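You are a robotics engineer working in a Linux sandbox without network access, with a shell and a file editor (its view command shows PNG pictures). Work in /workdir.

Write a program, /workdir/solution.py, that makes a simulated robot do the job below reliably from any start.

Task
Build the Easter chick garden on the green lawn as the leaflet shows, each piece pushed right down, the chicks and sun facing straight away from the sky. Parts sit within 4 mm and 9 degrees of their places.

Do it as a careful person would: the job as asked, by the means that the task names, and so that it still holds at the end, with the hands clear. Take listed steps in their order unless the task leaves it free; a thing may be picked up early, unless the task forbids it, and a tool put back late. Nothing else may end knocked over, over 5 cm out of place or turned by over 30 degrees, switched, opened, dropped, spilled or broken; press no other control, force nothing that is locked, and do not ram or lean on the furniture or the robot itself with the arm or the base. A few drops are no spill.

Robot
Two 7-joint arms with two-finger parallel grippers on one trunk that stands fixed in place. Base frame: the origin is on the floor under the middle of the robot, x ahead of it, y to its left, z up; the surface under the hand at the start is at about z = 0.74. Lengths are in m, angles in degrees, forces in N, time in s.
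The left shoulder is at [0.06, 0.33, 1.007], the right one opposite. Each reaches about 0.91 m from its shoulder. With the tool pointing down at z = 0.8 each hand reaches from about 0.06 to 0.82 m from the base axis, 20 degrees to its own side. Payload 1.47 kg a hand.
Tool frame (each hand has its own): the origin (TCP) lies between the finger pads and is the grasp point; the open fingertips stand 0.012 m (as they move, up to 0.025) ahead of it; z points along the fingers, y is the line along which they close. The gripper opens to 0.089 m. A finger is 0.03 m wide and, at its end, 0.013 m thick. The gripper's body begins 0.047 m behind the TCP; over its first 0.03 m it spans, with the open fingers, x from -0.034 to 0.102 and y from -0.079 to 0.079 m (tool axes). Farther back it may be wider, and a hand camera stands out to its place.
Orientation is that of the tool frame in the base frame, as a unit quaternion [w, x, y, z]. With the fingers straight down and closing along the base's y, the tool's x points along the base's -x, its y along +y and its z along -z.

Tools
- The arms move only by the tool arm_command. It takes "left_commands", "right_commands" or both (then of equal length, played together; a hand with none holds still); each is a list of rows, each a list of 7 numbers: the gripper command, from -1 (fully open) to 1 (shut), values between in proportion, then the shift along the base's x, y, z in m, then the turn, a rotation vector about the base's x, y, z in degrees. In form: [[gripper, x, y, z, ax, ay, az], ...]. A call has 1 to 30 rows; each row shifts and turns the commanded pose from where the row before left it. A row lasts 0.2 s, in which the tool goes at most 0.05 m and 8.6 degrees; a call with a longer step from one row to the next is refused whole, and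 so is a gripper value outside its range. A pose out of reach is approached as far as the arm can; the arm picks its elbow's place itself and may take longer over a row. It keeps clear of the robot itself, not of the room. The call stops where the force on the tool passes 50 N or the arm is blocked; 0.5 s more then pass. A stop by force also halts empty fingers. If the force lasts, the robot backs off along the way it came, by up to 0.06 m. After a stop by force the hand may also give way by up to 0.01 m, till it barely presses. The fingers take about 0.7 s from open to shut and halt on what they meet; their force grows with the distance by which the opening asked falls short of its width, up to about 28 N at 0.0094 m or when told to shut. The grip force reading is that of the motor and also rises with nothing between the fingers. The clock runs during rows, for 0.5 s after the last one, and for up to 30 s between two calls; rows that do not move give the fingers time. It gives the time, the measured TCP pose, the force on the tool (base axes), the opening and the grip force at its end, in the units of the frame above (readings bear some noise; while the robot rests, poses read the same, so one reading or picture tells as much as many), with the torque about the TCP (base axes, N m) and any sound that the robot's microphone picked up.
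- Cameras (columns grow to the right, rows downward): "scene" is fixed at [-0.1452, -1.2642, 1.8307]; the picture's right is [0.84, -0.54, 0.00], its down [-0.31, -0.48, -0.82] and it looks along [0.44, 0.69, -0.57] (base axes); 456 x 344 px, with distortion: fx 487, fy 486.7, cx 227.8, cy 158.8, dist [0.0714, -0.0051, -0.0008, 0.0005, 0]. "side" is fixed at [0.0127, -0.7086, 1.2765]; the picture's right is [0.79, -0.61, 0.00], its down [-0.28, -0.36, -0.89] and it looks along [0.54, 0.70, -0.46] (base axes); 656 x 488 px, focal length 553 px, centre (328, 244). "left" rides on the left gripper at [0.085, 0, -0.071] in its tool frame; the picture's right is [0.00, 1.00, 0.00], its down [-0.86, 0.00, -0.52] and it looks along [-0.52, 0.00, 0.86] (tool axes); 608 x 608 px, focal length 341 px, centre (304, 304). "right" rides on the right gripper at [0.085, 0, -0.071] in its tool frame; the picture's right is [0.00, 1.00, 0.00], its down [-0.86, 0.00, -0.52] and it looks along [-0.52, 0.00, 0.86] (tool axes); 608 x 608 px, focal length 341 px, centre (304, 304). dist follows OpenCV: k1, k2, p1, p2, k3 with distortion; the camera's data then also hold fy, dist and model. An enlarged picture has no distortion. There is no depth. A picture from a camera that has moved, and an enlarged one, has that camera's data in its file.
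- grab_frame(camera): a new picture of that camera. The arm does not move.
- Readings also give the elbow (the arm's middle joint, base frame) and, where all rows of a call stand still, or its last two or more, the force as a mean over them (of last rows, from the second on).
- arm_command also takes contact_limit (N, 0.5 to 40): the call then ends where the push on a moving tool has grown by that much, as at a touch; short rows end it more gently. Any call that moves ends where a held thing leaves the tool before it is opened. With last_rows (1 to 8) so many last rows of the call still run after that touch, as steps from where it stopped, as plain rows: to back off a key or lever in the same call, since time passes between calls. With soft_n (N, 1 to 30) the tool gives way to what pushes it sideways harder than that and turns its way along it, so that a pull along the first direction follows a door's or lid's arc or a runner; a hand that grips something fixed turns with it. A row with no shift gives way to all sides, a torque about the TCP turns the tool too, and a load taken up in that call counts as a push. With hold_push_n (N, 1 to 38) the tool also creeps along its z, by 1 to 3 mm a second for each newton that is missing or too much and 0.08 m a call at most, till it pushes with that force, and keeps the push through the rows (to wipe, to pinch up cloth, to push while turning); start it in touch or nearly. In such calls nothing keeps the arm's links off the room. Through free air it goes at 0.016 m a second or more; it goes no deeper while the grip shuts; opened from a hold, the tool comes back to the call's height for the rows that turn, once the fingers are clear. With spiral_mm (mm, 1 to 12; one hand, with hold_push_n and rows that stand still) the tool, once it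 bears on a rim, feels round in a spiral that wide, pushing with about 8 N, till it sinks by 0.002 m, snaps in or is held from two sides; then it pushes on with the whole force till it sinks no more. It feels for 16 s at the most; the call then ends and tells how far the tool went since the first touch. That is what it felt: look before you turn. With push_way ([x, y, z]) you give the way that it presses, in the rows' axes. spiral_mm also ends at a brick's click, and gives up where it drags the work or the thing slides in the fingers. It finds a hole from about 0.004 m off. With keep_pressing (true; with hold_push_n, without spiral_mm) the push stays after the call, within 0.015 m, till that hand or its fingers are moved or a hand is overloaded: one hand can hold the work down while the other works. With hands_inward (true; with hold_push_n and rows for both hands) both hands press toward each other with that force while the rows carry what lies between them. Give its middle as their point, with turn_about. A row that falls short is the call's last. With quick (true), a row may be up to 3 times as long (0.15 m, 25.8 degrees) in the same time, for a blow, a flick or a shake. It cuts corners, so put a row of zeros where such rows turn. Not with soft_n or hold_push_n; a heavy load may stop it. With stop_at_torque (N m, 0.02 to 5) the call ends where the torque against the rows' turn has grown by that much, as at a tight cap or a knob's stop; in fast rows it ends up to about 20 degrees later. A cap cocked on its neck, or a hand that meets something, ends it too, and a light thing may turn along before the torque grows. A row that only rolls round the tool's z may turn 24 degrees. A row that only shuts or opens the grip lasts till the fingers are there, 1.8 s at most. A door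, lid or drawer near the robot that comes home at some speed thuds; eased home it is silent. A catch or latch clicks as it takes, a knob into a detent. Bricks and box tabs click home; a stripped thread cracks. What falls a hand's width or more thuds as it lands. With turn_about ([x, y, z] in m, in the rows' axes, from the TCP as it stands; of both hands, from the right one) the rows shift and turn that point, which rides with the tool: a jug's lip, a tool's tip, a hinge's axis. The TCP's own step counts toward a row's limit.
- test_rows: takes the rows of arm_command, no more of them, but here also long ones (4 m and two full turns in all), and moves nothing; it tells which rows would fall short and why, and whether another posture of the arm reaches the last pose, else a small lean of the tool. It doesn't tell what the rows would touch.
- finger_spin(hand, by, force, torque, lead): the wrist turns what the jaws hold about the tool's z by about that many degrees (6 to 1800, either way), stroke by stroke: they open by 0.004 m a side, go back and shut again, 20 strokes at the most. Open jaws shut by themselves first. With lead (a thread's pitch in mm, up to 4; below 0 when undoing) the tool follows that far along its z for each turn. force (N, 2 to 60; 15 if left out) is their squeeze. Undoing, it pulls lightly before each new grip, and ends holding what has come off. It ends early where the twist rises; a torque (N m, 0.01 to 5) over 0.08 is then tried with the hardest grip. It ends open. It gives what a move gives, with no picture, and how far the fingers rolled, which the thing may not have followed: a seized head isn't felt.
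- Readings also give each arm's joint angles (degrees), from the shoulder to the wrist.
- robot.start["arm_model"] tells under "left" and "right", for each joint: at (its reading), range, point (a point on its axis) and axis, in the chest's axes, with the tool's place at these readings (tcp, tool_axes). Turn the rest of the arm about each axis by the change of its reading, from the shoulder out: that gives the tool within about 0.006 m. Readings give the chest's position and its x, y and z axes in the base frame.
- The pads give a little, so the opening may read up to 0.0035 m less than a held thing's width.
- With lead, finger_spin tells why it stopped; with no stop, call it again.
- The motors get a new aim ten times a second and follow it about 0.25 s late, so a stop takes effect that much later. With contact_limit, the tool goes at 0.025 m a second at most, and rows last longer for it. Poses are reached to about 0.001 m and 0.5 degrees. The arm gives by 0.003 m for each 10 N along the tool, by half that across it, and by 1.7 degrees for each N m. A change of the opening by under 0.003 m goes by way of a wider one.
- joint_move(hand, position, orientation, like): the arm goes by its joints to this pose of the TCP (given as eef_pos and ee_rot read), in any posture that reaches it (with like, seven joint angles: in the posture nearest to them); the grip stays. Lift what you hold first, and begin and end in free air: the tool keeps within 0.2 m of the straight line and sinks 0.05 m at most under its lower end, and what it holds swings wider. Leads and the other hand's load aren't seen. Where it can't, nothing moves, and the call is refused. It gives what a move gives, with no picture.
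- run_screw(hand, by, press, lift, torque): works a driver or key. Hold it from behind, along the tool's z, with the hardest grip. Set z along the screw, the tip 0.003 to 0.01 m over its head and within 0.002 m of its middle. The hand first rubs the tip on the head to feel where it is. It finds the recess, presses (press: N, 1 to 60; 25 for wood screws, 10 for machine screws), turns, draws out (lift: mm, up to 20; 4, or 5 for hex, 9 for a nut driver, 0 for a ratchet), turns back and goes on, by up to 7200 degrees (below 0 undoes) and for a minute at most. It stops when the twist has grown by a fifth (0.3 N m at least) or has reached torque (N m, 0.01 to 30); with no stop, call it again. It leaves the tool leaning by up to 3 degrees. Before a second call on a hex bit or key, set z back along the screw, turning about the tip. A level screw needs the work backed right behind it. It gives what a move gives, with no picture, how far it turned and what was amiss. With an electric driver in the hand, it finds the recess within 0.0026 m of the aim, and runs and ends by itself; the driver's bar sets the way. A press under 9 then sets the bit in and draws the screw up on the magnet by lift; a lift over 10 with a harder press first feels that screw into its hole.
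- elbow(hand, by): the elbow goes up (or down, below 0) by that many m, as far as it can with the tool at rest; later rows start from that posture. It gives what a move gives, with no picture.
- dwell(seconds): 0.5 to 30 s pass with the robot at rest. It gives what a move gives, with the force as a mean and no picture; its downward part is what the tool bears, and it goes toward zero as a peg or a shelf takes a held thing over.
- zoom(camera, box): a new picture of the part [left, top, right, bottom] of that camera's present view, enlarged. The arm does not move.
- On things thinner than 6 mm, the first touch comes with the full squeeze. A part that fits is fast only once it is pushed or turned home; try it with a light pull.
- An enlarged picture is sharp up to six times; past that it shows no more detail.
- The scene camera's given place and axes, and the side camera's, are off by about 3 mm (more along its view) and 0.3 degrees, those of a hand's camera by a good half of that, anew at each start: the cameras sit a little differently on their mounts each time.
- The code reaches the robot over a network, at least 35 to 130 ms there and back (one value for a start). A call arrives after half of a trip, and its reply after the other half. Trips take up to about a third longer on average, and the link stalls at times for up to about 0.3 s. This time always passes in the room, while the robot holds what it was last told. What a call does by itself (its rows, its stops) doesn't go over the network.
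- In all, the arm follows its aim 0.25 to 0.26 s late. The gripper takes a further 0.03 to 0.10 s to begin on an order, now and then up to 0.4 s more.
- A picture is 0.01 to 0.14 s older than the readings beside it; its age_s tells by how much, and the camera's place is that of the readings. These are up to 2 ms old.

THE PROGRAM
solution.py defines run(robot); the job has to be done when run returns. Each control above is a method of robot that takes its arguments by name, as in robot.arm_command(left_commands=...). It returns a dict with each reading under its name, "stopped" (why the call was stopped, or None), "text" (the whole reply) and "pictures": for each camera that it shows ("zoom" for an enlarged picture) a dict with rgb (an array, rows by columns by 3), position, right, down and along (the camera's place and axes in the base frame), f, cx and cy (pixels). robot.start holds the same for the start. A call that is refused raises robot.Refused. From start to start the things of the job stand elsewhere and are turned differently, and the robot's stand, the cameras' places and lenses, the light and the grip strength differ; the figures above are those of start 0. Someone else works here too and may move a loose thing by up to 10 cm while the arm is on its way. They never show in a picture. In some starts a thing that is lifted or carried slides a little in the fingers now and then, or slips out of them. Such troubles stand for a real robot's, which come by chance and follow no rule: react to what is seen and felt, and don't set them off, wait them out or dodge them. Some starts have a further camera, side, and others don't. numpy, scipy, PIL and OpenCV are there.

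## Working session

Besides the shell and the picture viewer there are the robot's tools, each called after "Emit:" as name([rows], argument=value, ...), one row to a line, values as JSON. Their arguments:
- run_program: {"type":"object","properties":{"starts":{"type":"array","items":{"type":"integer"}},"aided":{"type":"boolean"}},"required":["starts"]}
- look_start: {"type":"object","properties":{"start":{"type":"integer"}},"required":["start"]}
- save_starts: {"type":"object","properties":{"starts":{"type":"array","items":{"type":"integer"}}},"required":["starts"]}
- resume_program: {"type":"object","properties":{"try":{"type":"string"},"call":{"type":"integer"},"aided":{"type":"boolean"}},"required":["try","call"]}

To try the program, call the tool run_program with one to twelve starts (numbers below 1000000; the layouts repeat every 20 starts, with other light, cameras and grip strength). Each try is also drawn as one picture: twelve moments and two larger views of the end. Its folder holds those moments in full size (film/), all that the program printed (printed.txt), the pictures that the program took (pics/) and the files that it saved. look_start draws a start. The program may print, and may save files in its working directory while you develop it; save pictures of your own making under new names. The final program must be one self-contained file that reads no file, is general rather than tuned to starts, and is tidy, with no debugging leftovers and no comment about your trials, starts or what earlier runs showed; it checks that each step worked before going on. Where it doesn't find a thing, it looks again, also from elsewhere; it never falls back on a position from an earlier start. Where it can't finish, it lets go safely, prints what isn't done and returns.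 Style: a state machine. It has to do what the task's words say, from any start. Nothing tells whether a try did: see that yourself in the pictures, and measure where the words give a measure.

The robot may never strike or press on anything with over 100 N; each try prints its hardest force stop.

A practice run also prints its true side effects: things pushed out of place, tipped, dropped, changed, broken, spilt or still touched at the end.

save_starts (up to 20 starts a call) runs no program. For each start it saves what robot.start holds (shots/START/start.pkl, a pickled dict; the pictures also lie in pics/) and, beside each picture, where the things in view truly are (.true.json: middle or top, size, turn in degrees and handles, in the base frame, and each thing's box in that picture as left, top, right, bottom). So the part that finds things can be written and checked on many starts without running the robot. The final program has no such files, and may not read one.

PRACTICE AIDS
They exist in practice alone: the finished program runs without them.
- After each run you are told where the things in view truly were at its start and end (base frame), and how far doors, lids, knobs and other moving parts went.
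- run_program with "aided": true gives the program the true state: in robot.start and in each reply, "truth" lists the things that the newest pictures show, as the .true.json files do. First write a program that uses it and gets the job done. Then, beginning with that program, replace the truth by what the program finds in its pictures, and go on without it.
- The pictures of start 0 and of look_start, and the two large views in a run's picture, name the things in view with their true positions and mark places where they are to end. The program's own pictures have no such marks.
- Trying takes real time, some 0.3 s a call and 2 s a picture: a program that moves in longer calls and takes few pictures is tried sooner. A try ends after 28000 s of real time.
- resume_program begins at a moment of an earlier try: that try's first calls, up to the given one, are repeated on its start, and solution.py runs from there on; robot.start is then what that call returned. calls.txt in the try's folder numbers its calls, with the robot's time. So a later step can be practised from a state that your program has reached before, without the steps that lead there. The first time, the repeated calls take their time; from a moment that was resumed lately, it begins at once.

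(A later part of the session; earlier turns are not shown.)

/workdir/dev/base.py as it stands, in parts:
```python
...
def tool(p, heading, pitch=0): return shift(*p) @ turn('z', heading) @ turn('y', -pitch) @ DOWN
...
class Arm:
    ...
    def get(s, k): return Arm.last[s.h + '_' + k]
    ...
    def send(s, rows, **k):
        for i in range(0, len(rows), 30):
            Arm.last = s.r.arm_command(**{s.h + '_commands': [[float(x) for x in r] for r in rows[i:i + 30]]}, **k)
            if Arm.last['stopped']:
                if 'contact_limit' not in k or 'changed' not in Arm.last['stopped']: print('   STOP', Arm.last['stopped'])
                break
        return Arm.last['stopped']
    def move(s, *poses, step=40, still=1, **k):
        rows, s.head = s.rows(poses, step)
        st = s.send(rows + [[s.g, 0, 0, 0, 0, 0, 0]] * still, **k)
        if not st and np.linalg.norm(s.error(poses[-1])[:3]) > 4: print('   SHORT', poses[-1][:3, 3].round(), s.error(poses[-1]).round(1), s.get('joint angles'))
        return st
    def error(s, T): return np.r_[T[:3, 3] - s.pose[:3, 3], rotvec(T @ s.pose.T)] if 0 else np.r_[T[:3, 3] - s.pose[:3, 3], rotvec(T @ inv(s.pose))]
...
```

Emit:
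run_program(starts=[20,21,22,23])

```text
start 20: the program ran to its end; ended at 323 s after 255 calls; force stops 0; side effects: none; picture: runs/010_start20/film.png
truly, at the start (base frame, m): sky backdrop middle [0.58, 0.367, 0.822], turned 0.0 degrees; foam sun middle [0.71, 0.215, 0.825], turned -90.0 degrees; picket panel middle [0.655, 0.321, 0.787], turned 0.0 degrees; picket panel middle [0.505, 0.321, 0.787], turned 0.0 degrees; picket panel middle [0.655, 0.276, 0.787], turned 0.0 degrees; picket panel middle [0.505, 0.276, 0.787], turned 0.0 degrees; card wicket middle [0.639, 0.215, 0.787], turned -90.0 degrees; raffia nest middle [0.55, 0.212, 0.772], turned -90.0 degrees; striped egg middle [0.46, 0.212, 0.783], turned -90.0 degrees; foam tulip middle [0.456, -0.405, 0.787], turned -90.0 degrees; foam tulip middle [0.58, -0.405, 0.787], turned -90.0 degrees; foam tulip middle [0.704, -0.405, 0.787], turned -90.0 degrees; foam tulip middle [0.518, -0.405, 0.787], turned -90.0 degrees; foam tulip middle [0.642, -0.405, 0.787], turned -90.0 degrees; chick body middle [0.471, -0.262, 0.783], turned -70.0 degrees; chick head middle [0.466, -0.338, 0.776], turned -120.0 degrees
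truly, at the end (base frame, m): sky backdrop middle [0.58, 0.367, 0.822], turned 0.0 degrees; foam sun middle [0.71, 0.215, 0.825], turned -90.0 degrees; picket panel middle [0.655, 0.321, 0.787], turned 0.0 degrees; picket panel middle [0.505, 0.321, 0.787], turned 0.0 degrees; picket panel middle [0.655, 0.276, 0.787], turned 0.0 degrees; picket panel middle [0.506, 0.275, 0.787], turned 0.0 degrees; card wicket middle [0.639, 0.215, 0.787], turned -90.0 degrees; raffia nest middle [0.55, 0.212, 0.772], turned -90.0 degrees; striped egg middle [0.46, 0.212, 0.783], turned -90.0 degrees; foam tulip middle [0.456, -0.405, 0.787], turned -90.0 degrees; foam tulip middle [0.58, -0.405, 0.787], turned -111.0 degrees; foam tulip middle [0.704, -0.405, 0.787], turned -90.0 degrees; foam tulip middle [0.518, -0.405, 0.787], turned -90.0 degrees; foam tulip middle [0.642, -0.405, 0.787], turned -90.0 degrees; chick body middle [0.471, -0.261, 0.783], turned -70.0 degrees; chick head middle [0.466, -0.338, 0.776], turned -120.0 degrees
 0.8)
[[ 0.9   0.4  -2.4  -0.23  0.    0.  ]
 [ 0.9   0.3  -0.4  -0.23 -0.11  0.  ]
 [-0.3  -0.5  -0.2   0.46  0.23 -0.  ]
 [-0.3  -0.4  -0.1  -0.23  0.    0.  ]
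 [-0.1   0.8  -0.3   0.11 -0.23  0.12]
 [-0.7  -0.1   0.9  -0.23  0.    0.  ]
 [ 0.2  -0.4  -0.7   0.11  0.23  0.11]]
probe [  0.3   -0.2  -10.4    0.23   0.11  -0.  ] False [-0.6, 0.0, -0.4]
pushed [-0.1  -0.2   0.    0.34 -0.   -0.  ]
== sun 159.5
gaps [0.0083, 0.0083, 0.0083, 0.0083, 0.0083]
settle (0, 0)
[[ 0.7   1.4  -7.2  -0.27 -0.08  0.02]
 [-0.5   0.4   0.    0.14 -0.18 -0.04]
 [ 0.   -1.1   0.7  -0.19  0.   -0.  ]
 [-0.7  -0.9  -0.3   0.32  0.16 -0.04]
 [ 0.6   1.1   0.7  -0.43 -0.08  0.02]
 [-0.2  -0.6   1.1   0.24 -0.27 -0.11]
 [ 0.2   0.7  -0.8   0.06  0.41 -0.01]]
probe [ 0.4   0.6  -9.7   0.06  0.41 -0.01] False [0.0, 0.0, -0.4]
pushed [-0.3   0.2   0.1   0.08  0.24 -0.05]
[-1.6, -0.4, -6.3, 129.4, 69.6, 83.0, 50.7]
== tulip 212.8
   SHORT [ 480.  -40. 1010.] [ 1.4  4.   0.2 -0.2 -0.2 -0.2] [62.5, 6.7, -29.9, 102.8, 3.7, 71.5, -13.6]
gaps [0.0224, 0.0224, 0.0224, 0.0218, 0.0218]
settle (0, 0)
[[ 0.9  -0.5  -7.1   0.08 -0.08 -0.32]
 [-0.3   0.2  -0.5  -0.   -0.    0.16]
 [-0.3   0.3   0.5  -0.   -0.    0.16]
 [-0.3   0.3   0.5  -0.    0.   -0.32]
 [-0.4   0.2  -0.5  -0.   -0.    0.16]
 [ 0.6  -0.3   0.3  -0.   -0.    0.16]
 [-0.3   0.    0.5  -0.    0.   -0.32]]
probe [ -0.7   -0.2  -11.3    0.16  -0.16  -0.16] False [-1.7, -1.0, 1.7]
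pushed [-0.4  -0.5   2.5   0.   -0.32 -0.16]
== head 250.1
gaps [0.0313, 0.0313, 0.0313, 0.0313, 0.0313]
settle (0, 0)
[[ 0.7   0.2  -6.6   0.1   0.21 -0.26]
 [-0.5  -0.9  -1.2  -0.1  -0.21  0.36]
 [-0.1   0.4   0.6  -0.1  -0.21 -0.26]
 [ 0.3   0.5   0.7   0.25  0.26 -0.26]
 [-0.1   0.5  -0.4  -0.1  -0.21  0.26]
 [ 0.6  -0.7   0.3   0.25  0.26 -0.26]
 [-0.7   0.1   0.1  -0.51 -0.02  0.26]]
probe [-0.5   0.   -7.7  -0.51 -0.02  0.26] False [-0.3, -0.8, 0.9]
pushed [-0.8   0.3   0.3  -0.51 -0.02  0.26]
== body 286.9
   SHORT [ 570. -262.  845.] [ 3.8  2.7 -0.1  0.3 -0.1  0. ] [36.8, 19.2, -31.0, 116.9, 12.9, 47.4, -146.7]
gaps [0.046, 0.046, 0.046, 0.046, 0.046]
settle (0, 0)
[[-2.3   0.7  -5.2   0.1   0.33  0.36]
 [ 0.5  -0.6  -0.8  -0.03 -0.11 -0.11]
 [ 0.9   0.4  -0.8  -0.03 -0.11 -0.11]
 [-0.6  -0.3   0.5   0.1   0.33 -0.11]
 [ 0.4  -0.1  -0.7  -0.14 -0.08 -0.11]
 [ 0.6   0.2   0.4  -0.14 -0.08 -0.11]
 [-0.1  -1.    0.6   0.34 -0.46  0.36]]
probe [ 0.1   0.   -8.4   0.34 -0.46  0.36] False [0.1, -0.1, -0.7]
pushed [-0.6  -0.2   0.1   0.15 -0.29  0.36]

start 21: the program ran to its end; ended at 331 s after 246 calls; force stops 0; side effects: none; picture: runs/010_start21/film.png
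truly, at the start (base frame, m): sky backdrop middle [0.58, 0.367, 0.822], turned 0.0 degrees; foam sun middle [0.71, 0.215, 0.825], turned -90.0 degrees; picket panel middle [0.655, 0.321, 0.787], turned 0.0 degrees; picket panel middle [0.505, 0.321, 0.787], turned 0.0 degrees; picket panel middle [0.655, 0.276, 0.787], turned 0.0 degrees; picket panel middle [0.505, 0.276, 0.787], turned 0.0 degrees; card wicket middle [0.639, 0.215, 0.787], turned -90.0 degrees; raffia nest middle [0.55, 0.212, 0.772], turned -90.0 degrees; striped egg middle [0.46, 0.212, 0.783], turned -90.0 degrees; foam tulip middle [0.456, -0.405, 0.787], turned -90.0 degrees; foam tulip middle [0.58, -0.405, 0.787], turned -90.0 degrees; foam tulip middle [0.704, -0.405, 0.787], turned -90.0 degrees; foam tulip middle [0.518, -0.405, 0.787], turned -90.0 degrees; foam tulip middle [0.642, -0.405, 0.787], turned -90.0 degrees; chick body middle [0.471, -0.262, 0.783], turned -70.0 degrees; chick head middle [0.466, -0.338, 0.776], turned -120.0 degrees
truly, at the end (base frame, m): sky backdrop middle [0.58, 0.367, 0.822], turned 0.0 degrees; foam sun middle [0.71, 0.215, 0.825], turned -90.0 degrees; picket panel middle [0.655, 0.321, 0.787], turned 0.0 degrees; picket panel middle [0.505, 0.321, 0.787], turned 0.0 degrees; picket panel middle [0.655, 0.276, 0.787], turned 0.0 degrees; picket panel middle [0.505, 0.275, 0.787], turned 0.0 degrees; card wicket middle [0.639, 0.215, 0.787], turned -90.0 degrees; raffia nest middle [0.55, 0.212, 0.772], turned -90.0 degrees; striped egg middle [0.46, 0.212, 0.783], turned -90.0 degrees; foam tulip middle [0.456, -0.405, 0.787], turned -90.0 degrees; foam tulip middle [0.579, -0.404, 0.787], turned -111.0 degrees; foam tulip middle [0.704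, -0.405, 0.787], turned -90.0 degrees; foam tulip middle [0.518, -0.405, 0.787], turned -90.0 degrees; foam tulip middle [0.642, -0.405, 0.787], turned -90.0 degrees; chick body middle [0.471, -0.262, 0.783], turned -70.0 degrees; chick head middle [0.466, -0.338, 0.776], turned -120.0 degrees
]
 [ 0.   -0.1  -0.4  -0.08 -0.08  0.02]
 [ 0.1  -0.1  -0.4  -0.08 -0.08  0.02]
 [-0.7   0.2  -0.1   0.16  0.35  0.09]
 [ 0.7   0.    0.4   0.08 -0.24  0.05]
 [-0.5   0.    0.2   0.16  0.35  0.09]
 [ 0.7  -0.1  -0.8  -0.41 -0.16 -0.38]]
probe [ 0.2   0.3  -9.7  -0.25 -0.17 -0.38] False [0.4, -0.3, -0.7]
pushed [ 0.1   0.1  -0.2  -0.25 -0.01 -0.41]
[-0.7, -0.6, -7.1, 129.7, 69.5, 83.1, 50.6]
== tulip 197.2
gaps [0.0223, 0.0223, 0.0223, 0.022, 0.022]
settle (0, 0)
[[ 0.9   0.   -4.7   0.16  0.   -0.24]
 [-0.8   0.   -0.5  -0.32  0.    0.24]
 [-0.2  -0.7  -0.3  -0.08 -0.08  0.08]
 [ 0.    0.3   0.8   0.41 -0.08 -0.08]
 [-0.4  -0.5  -0.4  -0.08 -0.08 -0.08]
 [-0.3   0.7  -0.4  -0.08 -0.08  0.08]
 [ 0.8  -1.    0.9  -0.08  0.08  0.08]]
probe [  0.8   -0.6  -10.7   -0.     0.     0.08] False [0.5, -0.1, 0.7]
pushed [ 0.2   0.    2.   -0.08 -0.08  0.08]
== head 236.0
gaps [0.0311, 0.0311, 0.0311, 0.0311, 0.0311]
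settle (0, 0)
[[ 1.4   0.   -6.5   0.2   0.16  0.  ]
 [-0.3  -0.3   0.4   0.21 -0.35  0.  ]
 [-0.4  -0.5  -0.7  -0.37  0.3  -0.  ]
 [-0.1   0.7   0.4   0.21 -0.35  0.  ]
 [ 0.9  -0.5  -0.7   0.2   0.16  0.  ]
 [-0.5  -0.3   0.4  -0.37  0.3  -0.  ]
 [-0.5  -0.2   0.4   0.21 -0.35  0.  ]]
probe [ -0.1   -0.6  -10.5    0.21  -0.35   0.  ] True [-0.5, 0.0, -0.1]
settle (0.8, 0)
[[ 0.6  -0.3   0.4   0.11 -0.3   0.  ]
 [-0.5  -0.2  -0.5   0.21 -0.35  0.  ]
 [ 0.6   0.1   0.7  -0.27  0.51  0.05]
 [-0.7   0.5  -0.4   0.21 -0.1   0.  ]
 [ 0.5  -0.8  -0.5   0.1  -0.05  0.  ]
 [ 0.4   0.1   0.4  -0.36  0.04 -0.  ]
 [-0.4   0.5   0.6   0.21 -0.1   0.  ]]
probe [ -1.3    0.4  -13.1    0.21  -0.1    0.  ] True [0.1, -0.2, 1.1]
settle (-0.8, 0)
[[-2.2   0.3  -2.5   0.1  -0.05  0.  ]
 [ 0.5   0.    0.9   0.1  -0.05  0.  ]
 [-0.4   0.5  -0.1   0.21 -0.1   0.  ]
 [ 0.   -0.3  -0.3  -0.41 -0.06 -0.  ]
 [ 0.1  -0.1  -0.3   0.24  0.52  0.  ]
 [ 0.   -0.3   1.    0.21 -0.1   0.  ]
 [ 0.4   0.2  -0.6  -0.41 -0.06 -0.  ]]
probe [ 0.4   0.4  -8.1  -0.41 -0.06 -0.  ] False [-0.2, -0.9, 0.4]
pushed [ 0.6   0.6  -0.4  -0.41 -0.06  0.15]
== body 292.3
gaps [0.046, 0.046, 0.046, 0.046, 0.046]
settle (0, 0)
[[-0.2   0.3  -5.8   0.22 -0.07  0.  ]
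 [-0.6  -0.2  -0.3   0.22 -0.07  0.  ]
 [ 0.7  -0.1  -0.2  -0.25 -0.04 -0.  ]
 [-0.5   0.   -0.5  -0.25 -0.04 -0.  ]
 [-0.4  -0.5   0.6   0.22 -0.07  0.  ]
 [ 0.5  -0.5  -0.2   0.22 -0.07  0.  ]
 [-0.4   0.7  -0.3  -0.25 -0.04 -0.  ]]
probe [-0.1   0.7  -9.6  -0.36 -0.01 -0.  ] False [0.8, 1.7, 0.1]
pushed [-0.1   0.7   0.1  -0.36 -0.01  0.11]

start 22: the program ran to its end; ended at 316 s after 239 calls; force stops 0; side effects: none; picture: runs/010_start22/film.png
truly, at the start (base frame, m): sky backdrop middle [0.58, 0.367, 0.822], turned 0.0 degrees; foam sun middle [0.71, 0.215, 0.825], turned -90.0 degrees; picket panel middle [0.655, 0.321, 0.787], turned 0.0 degrees; picket panel middle [0.505, 0.321, 0.787], turned 0.0 degrees; picket panel middle [0.655, 0.276, 0.787], turned 0.0 degrees; picket panel middle [0.505, 0.276, 0.787], turned 0.0 degrees; card wicket middle [0.639, 0.215, 0.787], turned -90.0 degrees; raffia nest middle [0.55, 0.212, 0.772], turned -90.0 degrees; striped egg middle [0.46, 0.212, 0.783], turned -90.0 degrees; foam tulip middle [0.456, -0.405, 0.787], turned -90.0 degrees; foam tulip middle [0.58, -0.405, 0.787], turned -90.0 degrees; foam tulip middle [0.704, -0.405, 0.787], turned -90.0 degrees; foam tulip middle [0.518, -0.405, 0.787], turned -90.0 degrees; foam tulip middle [0.642, -0.405, 0.787], turned -90.0 degrees; chick body middle [0.471, -0.261, 0.783], turned -70.0 degrees; chick head middle [0.466, -0.337, 0.776], turned -120.0 degrees
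truly, at the end (base frame, m): sky backdrop middle [0.58, 0.367, 0.822], turned 0.0 degrees; foam sun middle [0.71, 0.216, 0.825], turned -90.0 degrees; picket panel middle [0.655, 0.321, 0.787], turned 0.0 degrees; picket panel middle [0.505, 0.321, 0.787], turned 0.0 degrees; picket panel middle [0.655, 0.276, 0.787], turned 0.0 degrees; picket panel middle [0.505, 0.274, 0.787], turned 0.0 degrees; card wicket middle [0.639, 0.215, 0.787], turned -90.0 degrees; raffia nest middle [0.55, 0.212, 0.772], turned -90.0 degrees; striped egg middle [0.46, 0.212, 0.783], turned -90.0 degrees; foam tulip middle [0.456, -0.405, 0.787], turned -90.0 degrees; foam tulip middle [0.579, -0.405, 0.787], turned -90.0 degrees; foam tulip middle [0.704, -0.405, 0.787], turned -90.0 degrees; foam tulip middle [0.518, -0.405, 0.787], turned -90.0 degrees; foam tulip middle [0.642, -0.405, 0.787], turned -90.0 degrees; chick body middle [0.471, -0.261, 0.783], turned -70.0 degrees; chick head middle [0.466, -0.337, 0.776], turned -120.0 degrees
1  0.23]
 [-0.2  -0.3  -0.9   0.23 -0.11 -0.  ]
 [ 0.1   0.8   0.3   0.11 -0.11 -0.  ]
 [ 1.   -0.4  -0.1  -0.34 -0.    0.  ]]
probe [ -0.2    0.6  -11.2   -0.34  -0.     0.  ] False [-0.5, -0.5, 0.5]
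pushed [ 0.    0.5  -0.1  -0.34 -0.    0.  ]
== sun 140.5
gaps [0.0081, 0.0081, 0.0081, 0.0081, 0.0081]
settle (0, 0)
[[ 2.1  -2.   -6.3   0.27 -0.2   0.21]
 [-1.1   0.4  -1.5  -0.24 -0.15 -0.3 ]
 [-0.3   0.5  -0.1  -0.08  0.47  0.23]
 [-0.7   0.    0.9   0.27 -0.2   0.21]
 [ 0.4  -0.6  -0.1  -0.25 -0.13 -0.22]
 [-0.5   0.6  -0.1  -0.24  0.01 -0.33]
 [-0.4   0.5  -0.1   0.43  0.31  0.26]]
probe [ -0.4    0.2  -11.3    0.26   0.29   0.18] True [0.1, 0.0, -0.6]
settle (0.8, 0)
[[ 0.4   0.6   0.    0.43  0.31  0.26]
 [-0.1  -0.4   0.1  -0.24 -0.04  0.18]
 [ 0.4   0.6   0.    0.27 -0.15 -0.3 ]
 [ 0.2   0.2   0.   -0.16  0.04  0.16]
 [-0.   -0.8   0.   -0.16  0.04  0.16]
 [-0.5   0.2   1.    0.27 -0.15 -0.3 ]
 [-0.2  -0.1  -1.5  -0.24 -0.04  0.18]]
probe [-0.7   0.4  -9.8  -0.16 -0.12  0.19] False [0.3, -0.7, -0.2]
pushed [-1.4   0.1   0.1  -0.08 -0.04  0.18]
[1.4, -0.1, -9.5, 129.2, 69.2, 83.9, 50.7]
== tulip 203.0
gaps [0.0222, 0.0222, 0.0222, 0.0222, 0.0222]
settle (0, 0)
[[-0.2   0.3  -6.1   0.4  -0.08 -0.41]
 [-0.3   0.5  -0.3  -0.24 -0.08  0.16]
 [ 0.7  -0.7  -0.4  -0.08 -0.08  0.16]
 [-0.9   0.4   0.3  -0.08 -0.08  0.16]
 [ 0.9  -0.5   0.3  -0.16  0.16 -0.16]
 [ 0.    0.2   0.5  -0.08  0.24 -0.16]
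 [-1.1  -0.5  -1.    0.32 -0.16  0.16]]
probe [ -0.1   -0.7  -11.6    0.32  -0.32   0.08] True [-0.5, 0.0, 0.4]
pushed [-0.3  -0.5  -0.1   0.4  -0.24  0.08]
== head 241.1
gaps [0.0313, 0.0313, 0.0313, 0.0313, 0.0313]
settle (0, 0)
[[-1.7  -2.7  -5.8   0.1  -0.05 -0.15]
 [ 1.    0.3  -0.7   0.1  -0.05 -0.15]
 [ 0.2   0.7   0.2  -0.36  0.04  0.36]
 [ 0.2   0.6   0.3   0.16 -0.2  -0.15]
 [ 0.    0.5  -0.4   0.1  -0.05 -0.15]
 [-0.2   0.4   0.3  -0.27  0.5  -0.15]
 [-0.4   0.2  -0.5   0.1  -0.05  0.36]]
probe [ 0.    0.2  -8.3   0.1  -0.05  0.36] False [-0.7, -0.4, 1.2]
pushed [-0.1   0.    0.    0.1  -0.05  0.36]
== body 279.1
gaps [0.0462, 0.0462, 0.0462, 0.0462, 0.0462]
settle (0, 0)
[[-0.4  -1.9  -5.   -0.18  0.18 -0.  ]
 [ 0.    0.6  -0.5  -0.18  0.18 -0.  ]
 [-0.1   0.2  -0.2   0.18  0.18  0.  ]
 [ 0.4   0.2   0.8   0.12 -0.4   0.  ]
 [-0.7   0.5  -0.1  -0.18  0.18 -0.  ]
 [ 0.5   0.2  -0.1   0.25  0.04  0.  ]
 [ 0.   -0.9  -0.1  -0.32 -0.26 -0.  ]]
probe [-0.1  -0.5  -9.5  -0.32 -0.26 -0.  ] False [-0.3, -0.5, -0.9]
pushed [ 0.2  -0.7   0.3  -0.32 -0.26 -0.  ]

start 23: the program ran to its end; ended at 314 s after 231 calls; force stops 0; side effects: none; picture: runs/010_start23/film.png
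truly, at the start (base frame, m): sky backdrop middle [0.58, 0.367, 0.822], turned 0.0 degrees; foam sun middle [0.71, 0.215, 0.825], turned -90.0 degrees; picket panel middle [0.655, 0.321, 0.787], turned 0.0 degrees; picket panel middle [0.505, 0.321, 0.787], turned 0.0 degrees; picket panel middle [0.655, 0.276, 0.787], turned 0.0 degrees; picket panel middle [0.505, 0.276, 0.787], turned 0.0 degrees; card wicket middle [0.639, 0.215, 0.787], turned -90.0 degrees; raffia nest middle [0.55, 0.212, 0.772], turned -90.0 degrees; striped egg middle [0.46, 0.212, 0.783], turned -90.0 degrees; foam tulip middle [0.456, -0.405, 0.787], turned -90.0 degrees; foam tulip middle [0.58, -0.405, 0.787], turned -90.0 degrees; foam tulip middle [0.704, -0.405, 0.787], turned -90.0 degrees; foam tulip middle [0.518, -0.405, 0.787], turned -90.0 degrees; foam tulip middle [0.642, -0.405, 0.787], turned -90.0 degrees; chick body middle [0.471, -0.261, 0.783], turned -70.0 degrees; chick head middle [0.466, -0.337, 0.776], turned -120.0 degrees
truly, at the end (base frame, m): sky backdrop middle [0.58, 0.367, 0.822], turned 0.0 degrees; foam sun middle [0.71, 0.216, 0.825], turned -90.0 degrees; picket panel middle [0.655, 0.321, 0.787], turned 0.0 degrees; picket panel middle [0.505, 0.321, 0.787], turned 0.0 degrees; picket panel middle [0.655, 0.276, 0.787], turned 0.0 degrees; picket panel middle [0.505, 0.275, 0.787], turned 0.0 degrees; card wicket middle [0.639, 0.215, 0.787], turned -90.0 degrees; raffia nest middle [0.55, 0.212, 0.772], turned -90.0 degrees; striped egg middle [0.46, 0.213, 0.783], turned -90.0 degrees; foam tulip middle [0.456, -0.405, 0.787], turned -90.0 degrees; foam tulip middle [0.582, -0.405, 0.787], turned -90.0 degrees; foam tulip middle [0.704,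 -0.405, 0.787], turned -90.0 degrees; foam tulip middle [0.518, -0.405, 0.787], turned -90.0 degrees; foam tulip middle [0.642, -0.405, 0.787], turned -90.0 degrees; chick body middle [0.471, -0.261, 0.783], turned -70.0 degrees; chick head middle [0.466, -0.337, 0.776], turned -120.0 degrees
[ 0.   -0.2   0.4  -0.08 -0.08 -0.24]
== panel 104.6
gaps [0.0024, 0.0024, 0.0024, 0.0024, 0.0024]
settle (0, 0)
[[ 0.1  -1.5  -4.9  -0.11  0.11  0.11]
 [ 0.    1.1  -0.4  -0.11  0.12  0.23]
 [-0.4   0.   -0.1   0.11 -0.34 -0.46]
 [-0.2   0.2  -0.2  -0.23  0.12  0.23]
 [ 0.1   0.2  -0.    0.23  0.34  0.11]
 [ 0.5  -0.9   0.1   0.11 -0.34 -0.46]
 [ 0.2   0.   -0.   -0.11  0.11  0.11]]
probe [  0.     0.5  -11.6   -0.11   0.11   0.11] False [-0.5, 0.2, -0.1]
pushed [-0.6   0.3  -0.2  -0.11  0.    0.11]
== sun 143.0
gaps [0.0081, 0.0081, 0.0081, 0.0081, 0.0081]
settle (0, 0)
[[-0.8   1.5  -8.   -0.08 -0.08  0.02]
 [-0.4  -1.1   0.3  -0.06 -0.22  0.13]
 [ 0.2   0.5   0.   -0.06 -0.22  0.13]
 [-0.5  -0.9  -0.3   0.27  0.59  0.04]
 [ 0.2   0.2   1.2  -0.06 -0.17 -0.38]
 [ 0.1   0.4  -0.1  -0.   -0.16  0.04]
 [-0.4  -1.   -0.1  -0.   -0.16  0.04]]
probe [-0.4  -0.6  -8.8   0.1  -0.22  0.13] False [-0.5, -0.2, 0.2]
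pushed [ 0.1  -0.6   0.2   0.18 -0.14  0.11]
[11.2, -0.7, -18.6, 129.6, 69.7, 82.7, 51.5]
== tulip 198.0
gaps [0.0223, 0.0223, 0.0223, 0.0223, 0.0223]
settle (0, 0)
[[ 0.3  -0.6  -5.2  -0.   -0.16 -0.24]
 [-0.5   0.3  -0.4  -0.   -0.16  0.24]
 [-0.3   0.3  -0.4  -0.24  0.24 -0.24]
 [-0.7   0.1   0.5  -0.   -0.16  0.24]
 [ 0.   -0.8   0.5   0.49  0.16 -0.24]
 [ 0.    0.3  -1.   -0.08 -0.08  0.24]
 [ 0.3   0.    0.6  -0.08  0.08 -0.24]]
probe [  0.5    0.5  -11.    -0.08   0.08  -0.24] False [0.4, -0.4, 0.0]
pushed [ 0.7   1.1   0.   -0.24  0.08 -0.24]
== head 236.2
gaps [0.0313, 0.0313, 0.0313, 0.0313, 0.0313]
settle (0, 0)
[[-1.3  -0.8  -7.6   0.1  -0.05 -0.15]
 [ 0.3  -0.1  -0.1   0.1  -0.05 -0.15]
 [ 0.    0.7   0.8   0.1  -0.05 -0.15]
 [ 0.5  -0.1   1.2   0.1  -0.05  0.36]
 [ 0.4  -0.3  -0.6  -0.06  0.41 -0.26]
 [ 0.4   0.1  -0.2  -0.4  -0.32  0.36]
 [-0.1  -0.6  -0.3   0.1  -0.05 -0.15]]
probe [-0.4   0.   -8.3   0.1  -0.05 -0.15] False [0.0, 0.2, 0.2]
pushed [-0.4   0.4   0.    0.11 -0.3  -0.15]
== body 275.0
gaps [0.046, 0.046, 0.046, 0.046, 0.046]
settle (0, 0)
[[ 0.   -1.   -5.9  -0.04  0.25 -0.11]
 [ 0.8  -0.9   0.6  -0.04  0.25 -0.22]
 [ 0.6   0.4  -0.4   0.15 -0.29  0.25]
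 [-0.9   0.6  -0.6  -0.04  0.25 -0.33]
 [ 0.5   0.4   0.3   0.15 -0.29  0.25]
 [-0.2  -0.6   0.5  -0.25 -0.04 -0.22]
 [ 0.6   0.7  -0.8  -0.   -0.    0.25]]
probe [-0.4   0.5  -9.6  -0.   -0.    0.25] False [-0.4, 0.8, -0.5]
pushed [-0.2   0.2   0.1  -0.   -0.    0.14]
   SHORT [ 570. -262.  990.] [-1.4  1.6 -3.6  0.  -0.  -0. ] [49.6, 10.7, -45.9, 103.2, 8.5, 69.3, -143.6]
```

```bash
cd /workdir; ls runs
```

```text
002_start0
003_start4
004_start4
005_start4
006_start4
007_start4
008_start4
009_start4
010_start20
010_start21
010_start22
010_start23
```

```bash
cd /workdir && cat > dev/e2.py <<'E'
def run(robot):
    a = Arm(robot, 'right'); l = Arm(robot, 'left')
    l.move(tool((400, 380, 1040), 60))
    T = tool((545, -25, 860), -10)
    a.move(T, still=3)
    aim = np.zeros(6); rec = []
    def go(tag, *ds, still=0):
        nonlocal aim
        rows = [[a.g, *np.array(d[:3]) / 1000, *(list(d[3:]) or [0, 0, 0])] for d in ds]
        for d in ds: aim = aim + np.r_[d, 0, 0, 0][:6]
        a.send(rows + [[a.g, 0, 0, 0, 0, 0, 0]] * still)
        rec.append((tag, aim.copy(), -a.error(T), a.get('joint angles'), Arm.last['clock']))
    for k in range(3):
        for s in (1, -1):
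            for i in range(16): go('ramp%d' % k, np.eye(3)[k] * 0.2 * s)
    for k in (3, 5):
        for s in (1, -1):
            for i in range(10): go('ramp%d' % k, np.eye(6)[k] * 0.15 * s)
    go('big', (30, 0, 0)); go('big', (-30, 0, 0))
    for i in range(8): go('wait', (0, 0, 0))
    for i in range(8):
        go('updown', (0, 0, 3), (0, 0, 3), (0, 0, -3), (0, 0, -3))
    for i in range(8):
        go('diag', (3, 3, 3, 1, 1, 1), (3, 3, 3, 1, 1, 1), (-3, -3, -3, -1, -1, -1), (-3, -3, -3, -1, -1, -1), (0, 0, 0))
    for i in range(8):
        go('diagshift', (3, 3, 3, 1, 1, 1), (3, 3, 3, 1, 1, 1), (-3, -3, -3, -1, -1, -1), (-2.8, -3, -3, -1, -1, -1), (0, 0, 0))
    for i in range(8):
        P = [np.array([np.cos(k * 2.1), np.sin(k * 2.1), np.cos(k * 2.9), .3 * np.cos(k * 2.5), .3 * np.sin(k * 2.5), .3 * (-1) ** k]) * 4 * 0.8 ** k for k in range(12)]
        P = [np.zeros(6)] + P + [np.array([0, .2, 0, 0, 0, 0])]
        go('dither', *np.diff(P, axis=0), still=1)
    for i in range(12): go('slowdown', (0, 0, -.5), (0, 0, -.5))
    pickle.dump(rec, open('rec.pkl', 'wb'))
E
cat dev/base.py dev/e2.py > solution.py; grep -n "right F\|right A\|left A\|left C\|{'" runs/010_start20/printed.txt | cut -c1-900; grep -c STOP runs/010_start2*/printed.txt; grep gaps runs/010_start2*/printed.txt
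```

```text
2:left A [528.46 -31.02 990.91] [36.9, 22.9, 0.9, 83.0, -0.4, 73.8, -122.4]
4:left C [545.    46.59 979.16] [56.9, 14.9, -35.5, 101.6, 25.8, 62.5, 101.3]
8:right A [528.46 -18.98 990.91] [42.1, 17.7, -9.9, 91.0, 3.2, 71.5, -128.1]
11:right F [ 607.87 -310.   1029.1 ] [37.7, 17.5, -42.6, 89.7, 12.3, 77.1, -6.2]
14:{'stopped': None, 'text': 'right hand would fall short: row 2, 3, 4 (row 2: the arm is stretched; short by 0.293 m and 0.0 degrees; no clear posture reaches the last pose from here)', 'right hand would fall short': 'row 2, 3, 4 (row 2: the arm is stretched; short by 0.293 m and 0.0 degrees; no clear posture reaches the last pose from here)', 'pictures': {}}
15:{'stopped': None, 'text': 'every row is in reach', 'every row is in reach': '', 'pictures': {}}
runs/010_start20/printed.txt:0
runs/010_start21/printed.txt:0
runs/010_start22/printed.txt:0
runs/010_start23/printed.txt:0
runs/010_start20/printed.txt:gaps [0.0295, 0.0295, 0.0295, 0.0295, 0.0295]
runs/010_start20/printed.txt:gaps [0.0026, 0.0026, 0.0026, 0.0026, 0.0026]
runs/010_start20/printed.txt:gaps [0.0083, 0.0083, 0.0083, 0.0083, 0.0083]
runs/010_start20/printed.txt:gaps [0.0224, 0.0224, 0.0224, 0.0218, 0.0218]
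runs/010_start20/printed.txt:gaps [0.0313, 0.0313, 0.0313, 0.0313, 0.0313]
runs/010_start20/printed.txt:gaps [0.046, 0.046, 0.046, 0.046, 0.046]
runs/010_start21/printed.txt:gaps [0.0294, 0.0294, 0.0294, 0.0294, 0.0294]
runs/010_start21/printed.txt:gaps [0.0029, 0.0029, 0.0029, 0.0029, 0.0029]
runs/010_start21/printed.txt:gaps [0.0082, 0.0082, 0.0082, 0.0082, 0.0082]
runs/010_start21/printed.txt:gaps [0.0223, 0.0223, 0.0223, 0.022, 0.022]
runs/010_start21/printed.txt:gaps [0.0311, 0.0311, 0.0311, 0.0311, 0.0311]
runs/010_start21/printed.txt:gaps [0.046, 0.046, 0.046, 0.046, 0.046]
runs/010_start22/printed.txt:gaps [0.0298, 0.0298, 0.0298, 0.0298, 0.0298]
runs/010_start22/printed.txt:gaps [0.0028, 0.0028, 0.0028, 0.0028, 0.0028]
runs/010_start22/printed.txt:gaps [0.0081, 0.0081, 0.0081, 0.0081, 0.0081]
runs/010_start22/printed.txt:gaps [0.0222, 0.0222, 0.0222, 0.0222, 0.0222]
runs/010_start22/printed.txt:gaps [0.0313, 0.0313, 0.0313, 0.0313, 0.0313]
runs/010_start22/printed.txt:gaps [0.0462, 0.0462, 0.0462, 0.0462, 0.0462]
runs/010_start23/printed.txt:gaps [0.0297, 0.0297, 0.0297, 0.0297, 0.0297]
runs/010_start23/printed.txt:gaps [0.0024, 0.0024, 0.0024, 0.0024, 0.0024]
runs/010_start23/printed.txt:gaps [0.0081, 0.0081, 0.0081, 0.0081, 0.0081]
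runs/010_start23/printed.txt:gaps [0.0223, 0.0223, 0.0223, 0.0223, 0.0223]
runs/010_start23/printed.txt:gaps [0.0313, 0.0313, 0.0313, 0.0313, 0.0313]
runs/010_start23/printed.txt:gaps [0.046, 0.046, 0.046, 0.046, 0.046]
```

Emit:
run_program(starts=[24,25])

```text
start 24: the program ran to its end; ended at 197 s after 192 calls; force stops 0; side effects: none; picture: runs/011_start24/film.png
truly, at the start (base frame, m): sky backdrop middle [0.58, 0.367, 0.822], turned 0.0 degrees; foam sun middle [0.71, 0.215, 0.825], turned -90.0 degrees; picket panel middle [0.655, 0.321, 0.787], turned 0.0 degrees; picket panel middle [0.505, 0.321, 0.787], turned 0.0 degrees; picket panel middle [0.655, 0.276, 0.787], turned 0.0 degrees; picket panel middle [0.505, 0.276, 0.787], turned 0.0 degrees; card wicket middle [0.639, 0.215, 0.787], turned -90.0 degrees; raffia nest middle [0.55, 0.212, 0.772], turned -90.0 degrees; striped egg middle [0.46, 0.212, 0.783], turned -90.0 degrees; foam tulip middle [0.456, -0.405, 0.787], turned -90.0 degrees; foam tulip middle [0.58, -0.405, 0.787], turned -90.0 degrees; foam tulip middle [0.704, -0.405, 0.787], turned -90.0 degrees; foam tulip middle [0.518, -0.405, 0.787], turned -90.0 degrees; foam tulip middle [0.642, -0.405, 0.787], turned -90.0 degrees; chick body middle [0.471, -0.262, 0.783], turned -70.0 degrees; chick head middle [0.466, -0.338, 0.776], turned -120.0 degrees
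truly, at the end (base frame, m): sky backdrop middle [0.58, 0.367, 0.822], turned 0.0 degrees; foam sun middle [0.71, 0.215, 0.825], turned -90.0 degrees; picket panel middle [0.655, 0.321, 0.787], turned 0.0 degrees; picket panel middle [0.505, 0.321, 0.787], turned 0.0 degrees; picket panel middle [0.655, 0.276, 0.787], turned 0.0 degrees; picket panel middle [0.505, 0.276, 0.787], turned 0.0 degrees; card wicket middle [0.639, 0.215, 0.787], turned -90.0 degrees; raffia nest middle [0.55, 0.212, 0.772], turned -90.0 degrees; striped egg middle [0.46, 0.212, 0.783], turned -90.0 degrees; foam tulip middle [0.456, -0.405, 0.787], turned -90.0 degrees; foam tulip middle [0.58, -0.405, 0.787], turned -90.0 degrees; foam tulip middle [0.704, -0.405, 0.787], turned -90.0 degrees; foam tulip middle [0.518, -0.405, 0.787], turned -90.0 degrees; foam tulip middle [0.642, -0.405, 0.787], turned -90.0 degrees; chick body middle [0.471, -0.262, 0.783], turned -70.0 degrees; chick head middle [0.466, -0.338, 0.776], turned -120.0 degrees

start 25: the program ran to its end; ended at 199 s after 192 calls; force stops 0; side effects: none; picture: runs/011_start25/film.png
truly, at the start (base frame, m): sky backdrop middle [0.58, 0.367, 0.822], turned 0.0 degrees; foam sun middle [0.71, 0.215, 0.825], turned -90.0 degrees; picket panel middle [0.655, 0.321, 0.787], turned 0.0 degrees; picket panel middle [0.505, 0.321, 0.787], turned 0.0 degrees; picket panel middle [0.655, 0.276, 0.787], turned 0.0 degrees; picket panel middle [0.505, 0.276, 0.787], turned 0.0 degrees; card wicket middle [0.639, 0.215, 0.787], turned -90.0 degrees; raffia nest middle [0.55, 0.212, 0.772], turned -90.0 degrees; striped egg middle [0.46, 0.212, 0.783], turned -90.0 degrees; foam tulip middle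 [0.456, -0.405, 0.787], turned -90.0 degrees; foam tulip middle [0.58, -0.405, 0.787], turned -90.0 degrees; foam tulip middle [0.704, -0.405, 0.787], turned -90.0 degrees; foam tulip middle [0.518, -0.405, 0.787], turned -90.0 degrees; foam tulip middle [0.642, -0.405, 0.787], turned -90.0 degrees; chick body middle [0.471, -0.261, 0.783], turned -70.0 degrees; chick head middle [0.466, -0.337, 0.776], turned -120.0 degrees
truly, at the end (base frame, m): sky backdrop middle [0.58, 0.367, 0.822], turned 0.0 degrees; foam sun middle [0.71, 0.215, 0.825], turned -90.0 degrees; picket panel middle [0.655, 0.321, 0.787], turned 0.0 degrees; picket panel middle [0.505, 0.321, 0.787], turned 0.0 degrees; picket panel middle [0.655, 0.276, 0.787], turned 0.0 degrees; picket panel middle [0.505, 0.276, 0.787], turned 0.0 degrees; card wicket middle [0.639, 0.215, 0.787], turned -90.0 degrees; raffia nest middle [0.55, 0.212, 0.772], turned -90.0 degrees; striped egg middle [0.46, 0.212, 0.783], turned -90.0 degrees; foam tulip middle [0.456, -0.405, 0.787], turned -90.0 degrees; foam tulip middle [0.58, -0.405, 0.787], turned -90.0 degrees; foam tulip middle [0.704, -0.405, 0.787], turned -90.0 degrees; foam tulip middle [0.518, -0.405, 0.787], turned -90.0 degrees; foam tulip middle [0.642, -0.405, 0.787], turned -90.0 degrees; chick body middle [0.471, -0.261, 0.783], turned -70.0 degrees; chick head middle [0.466, -0.337, 0.776], turned -120.0 degrees
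```

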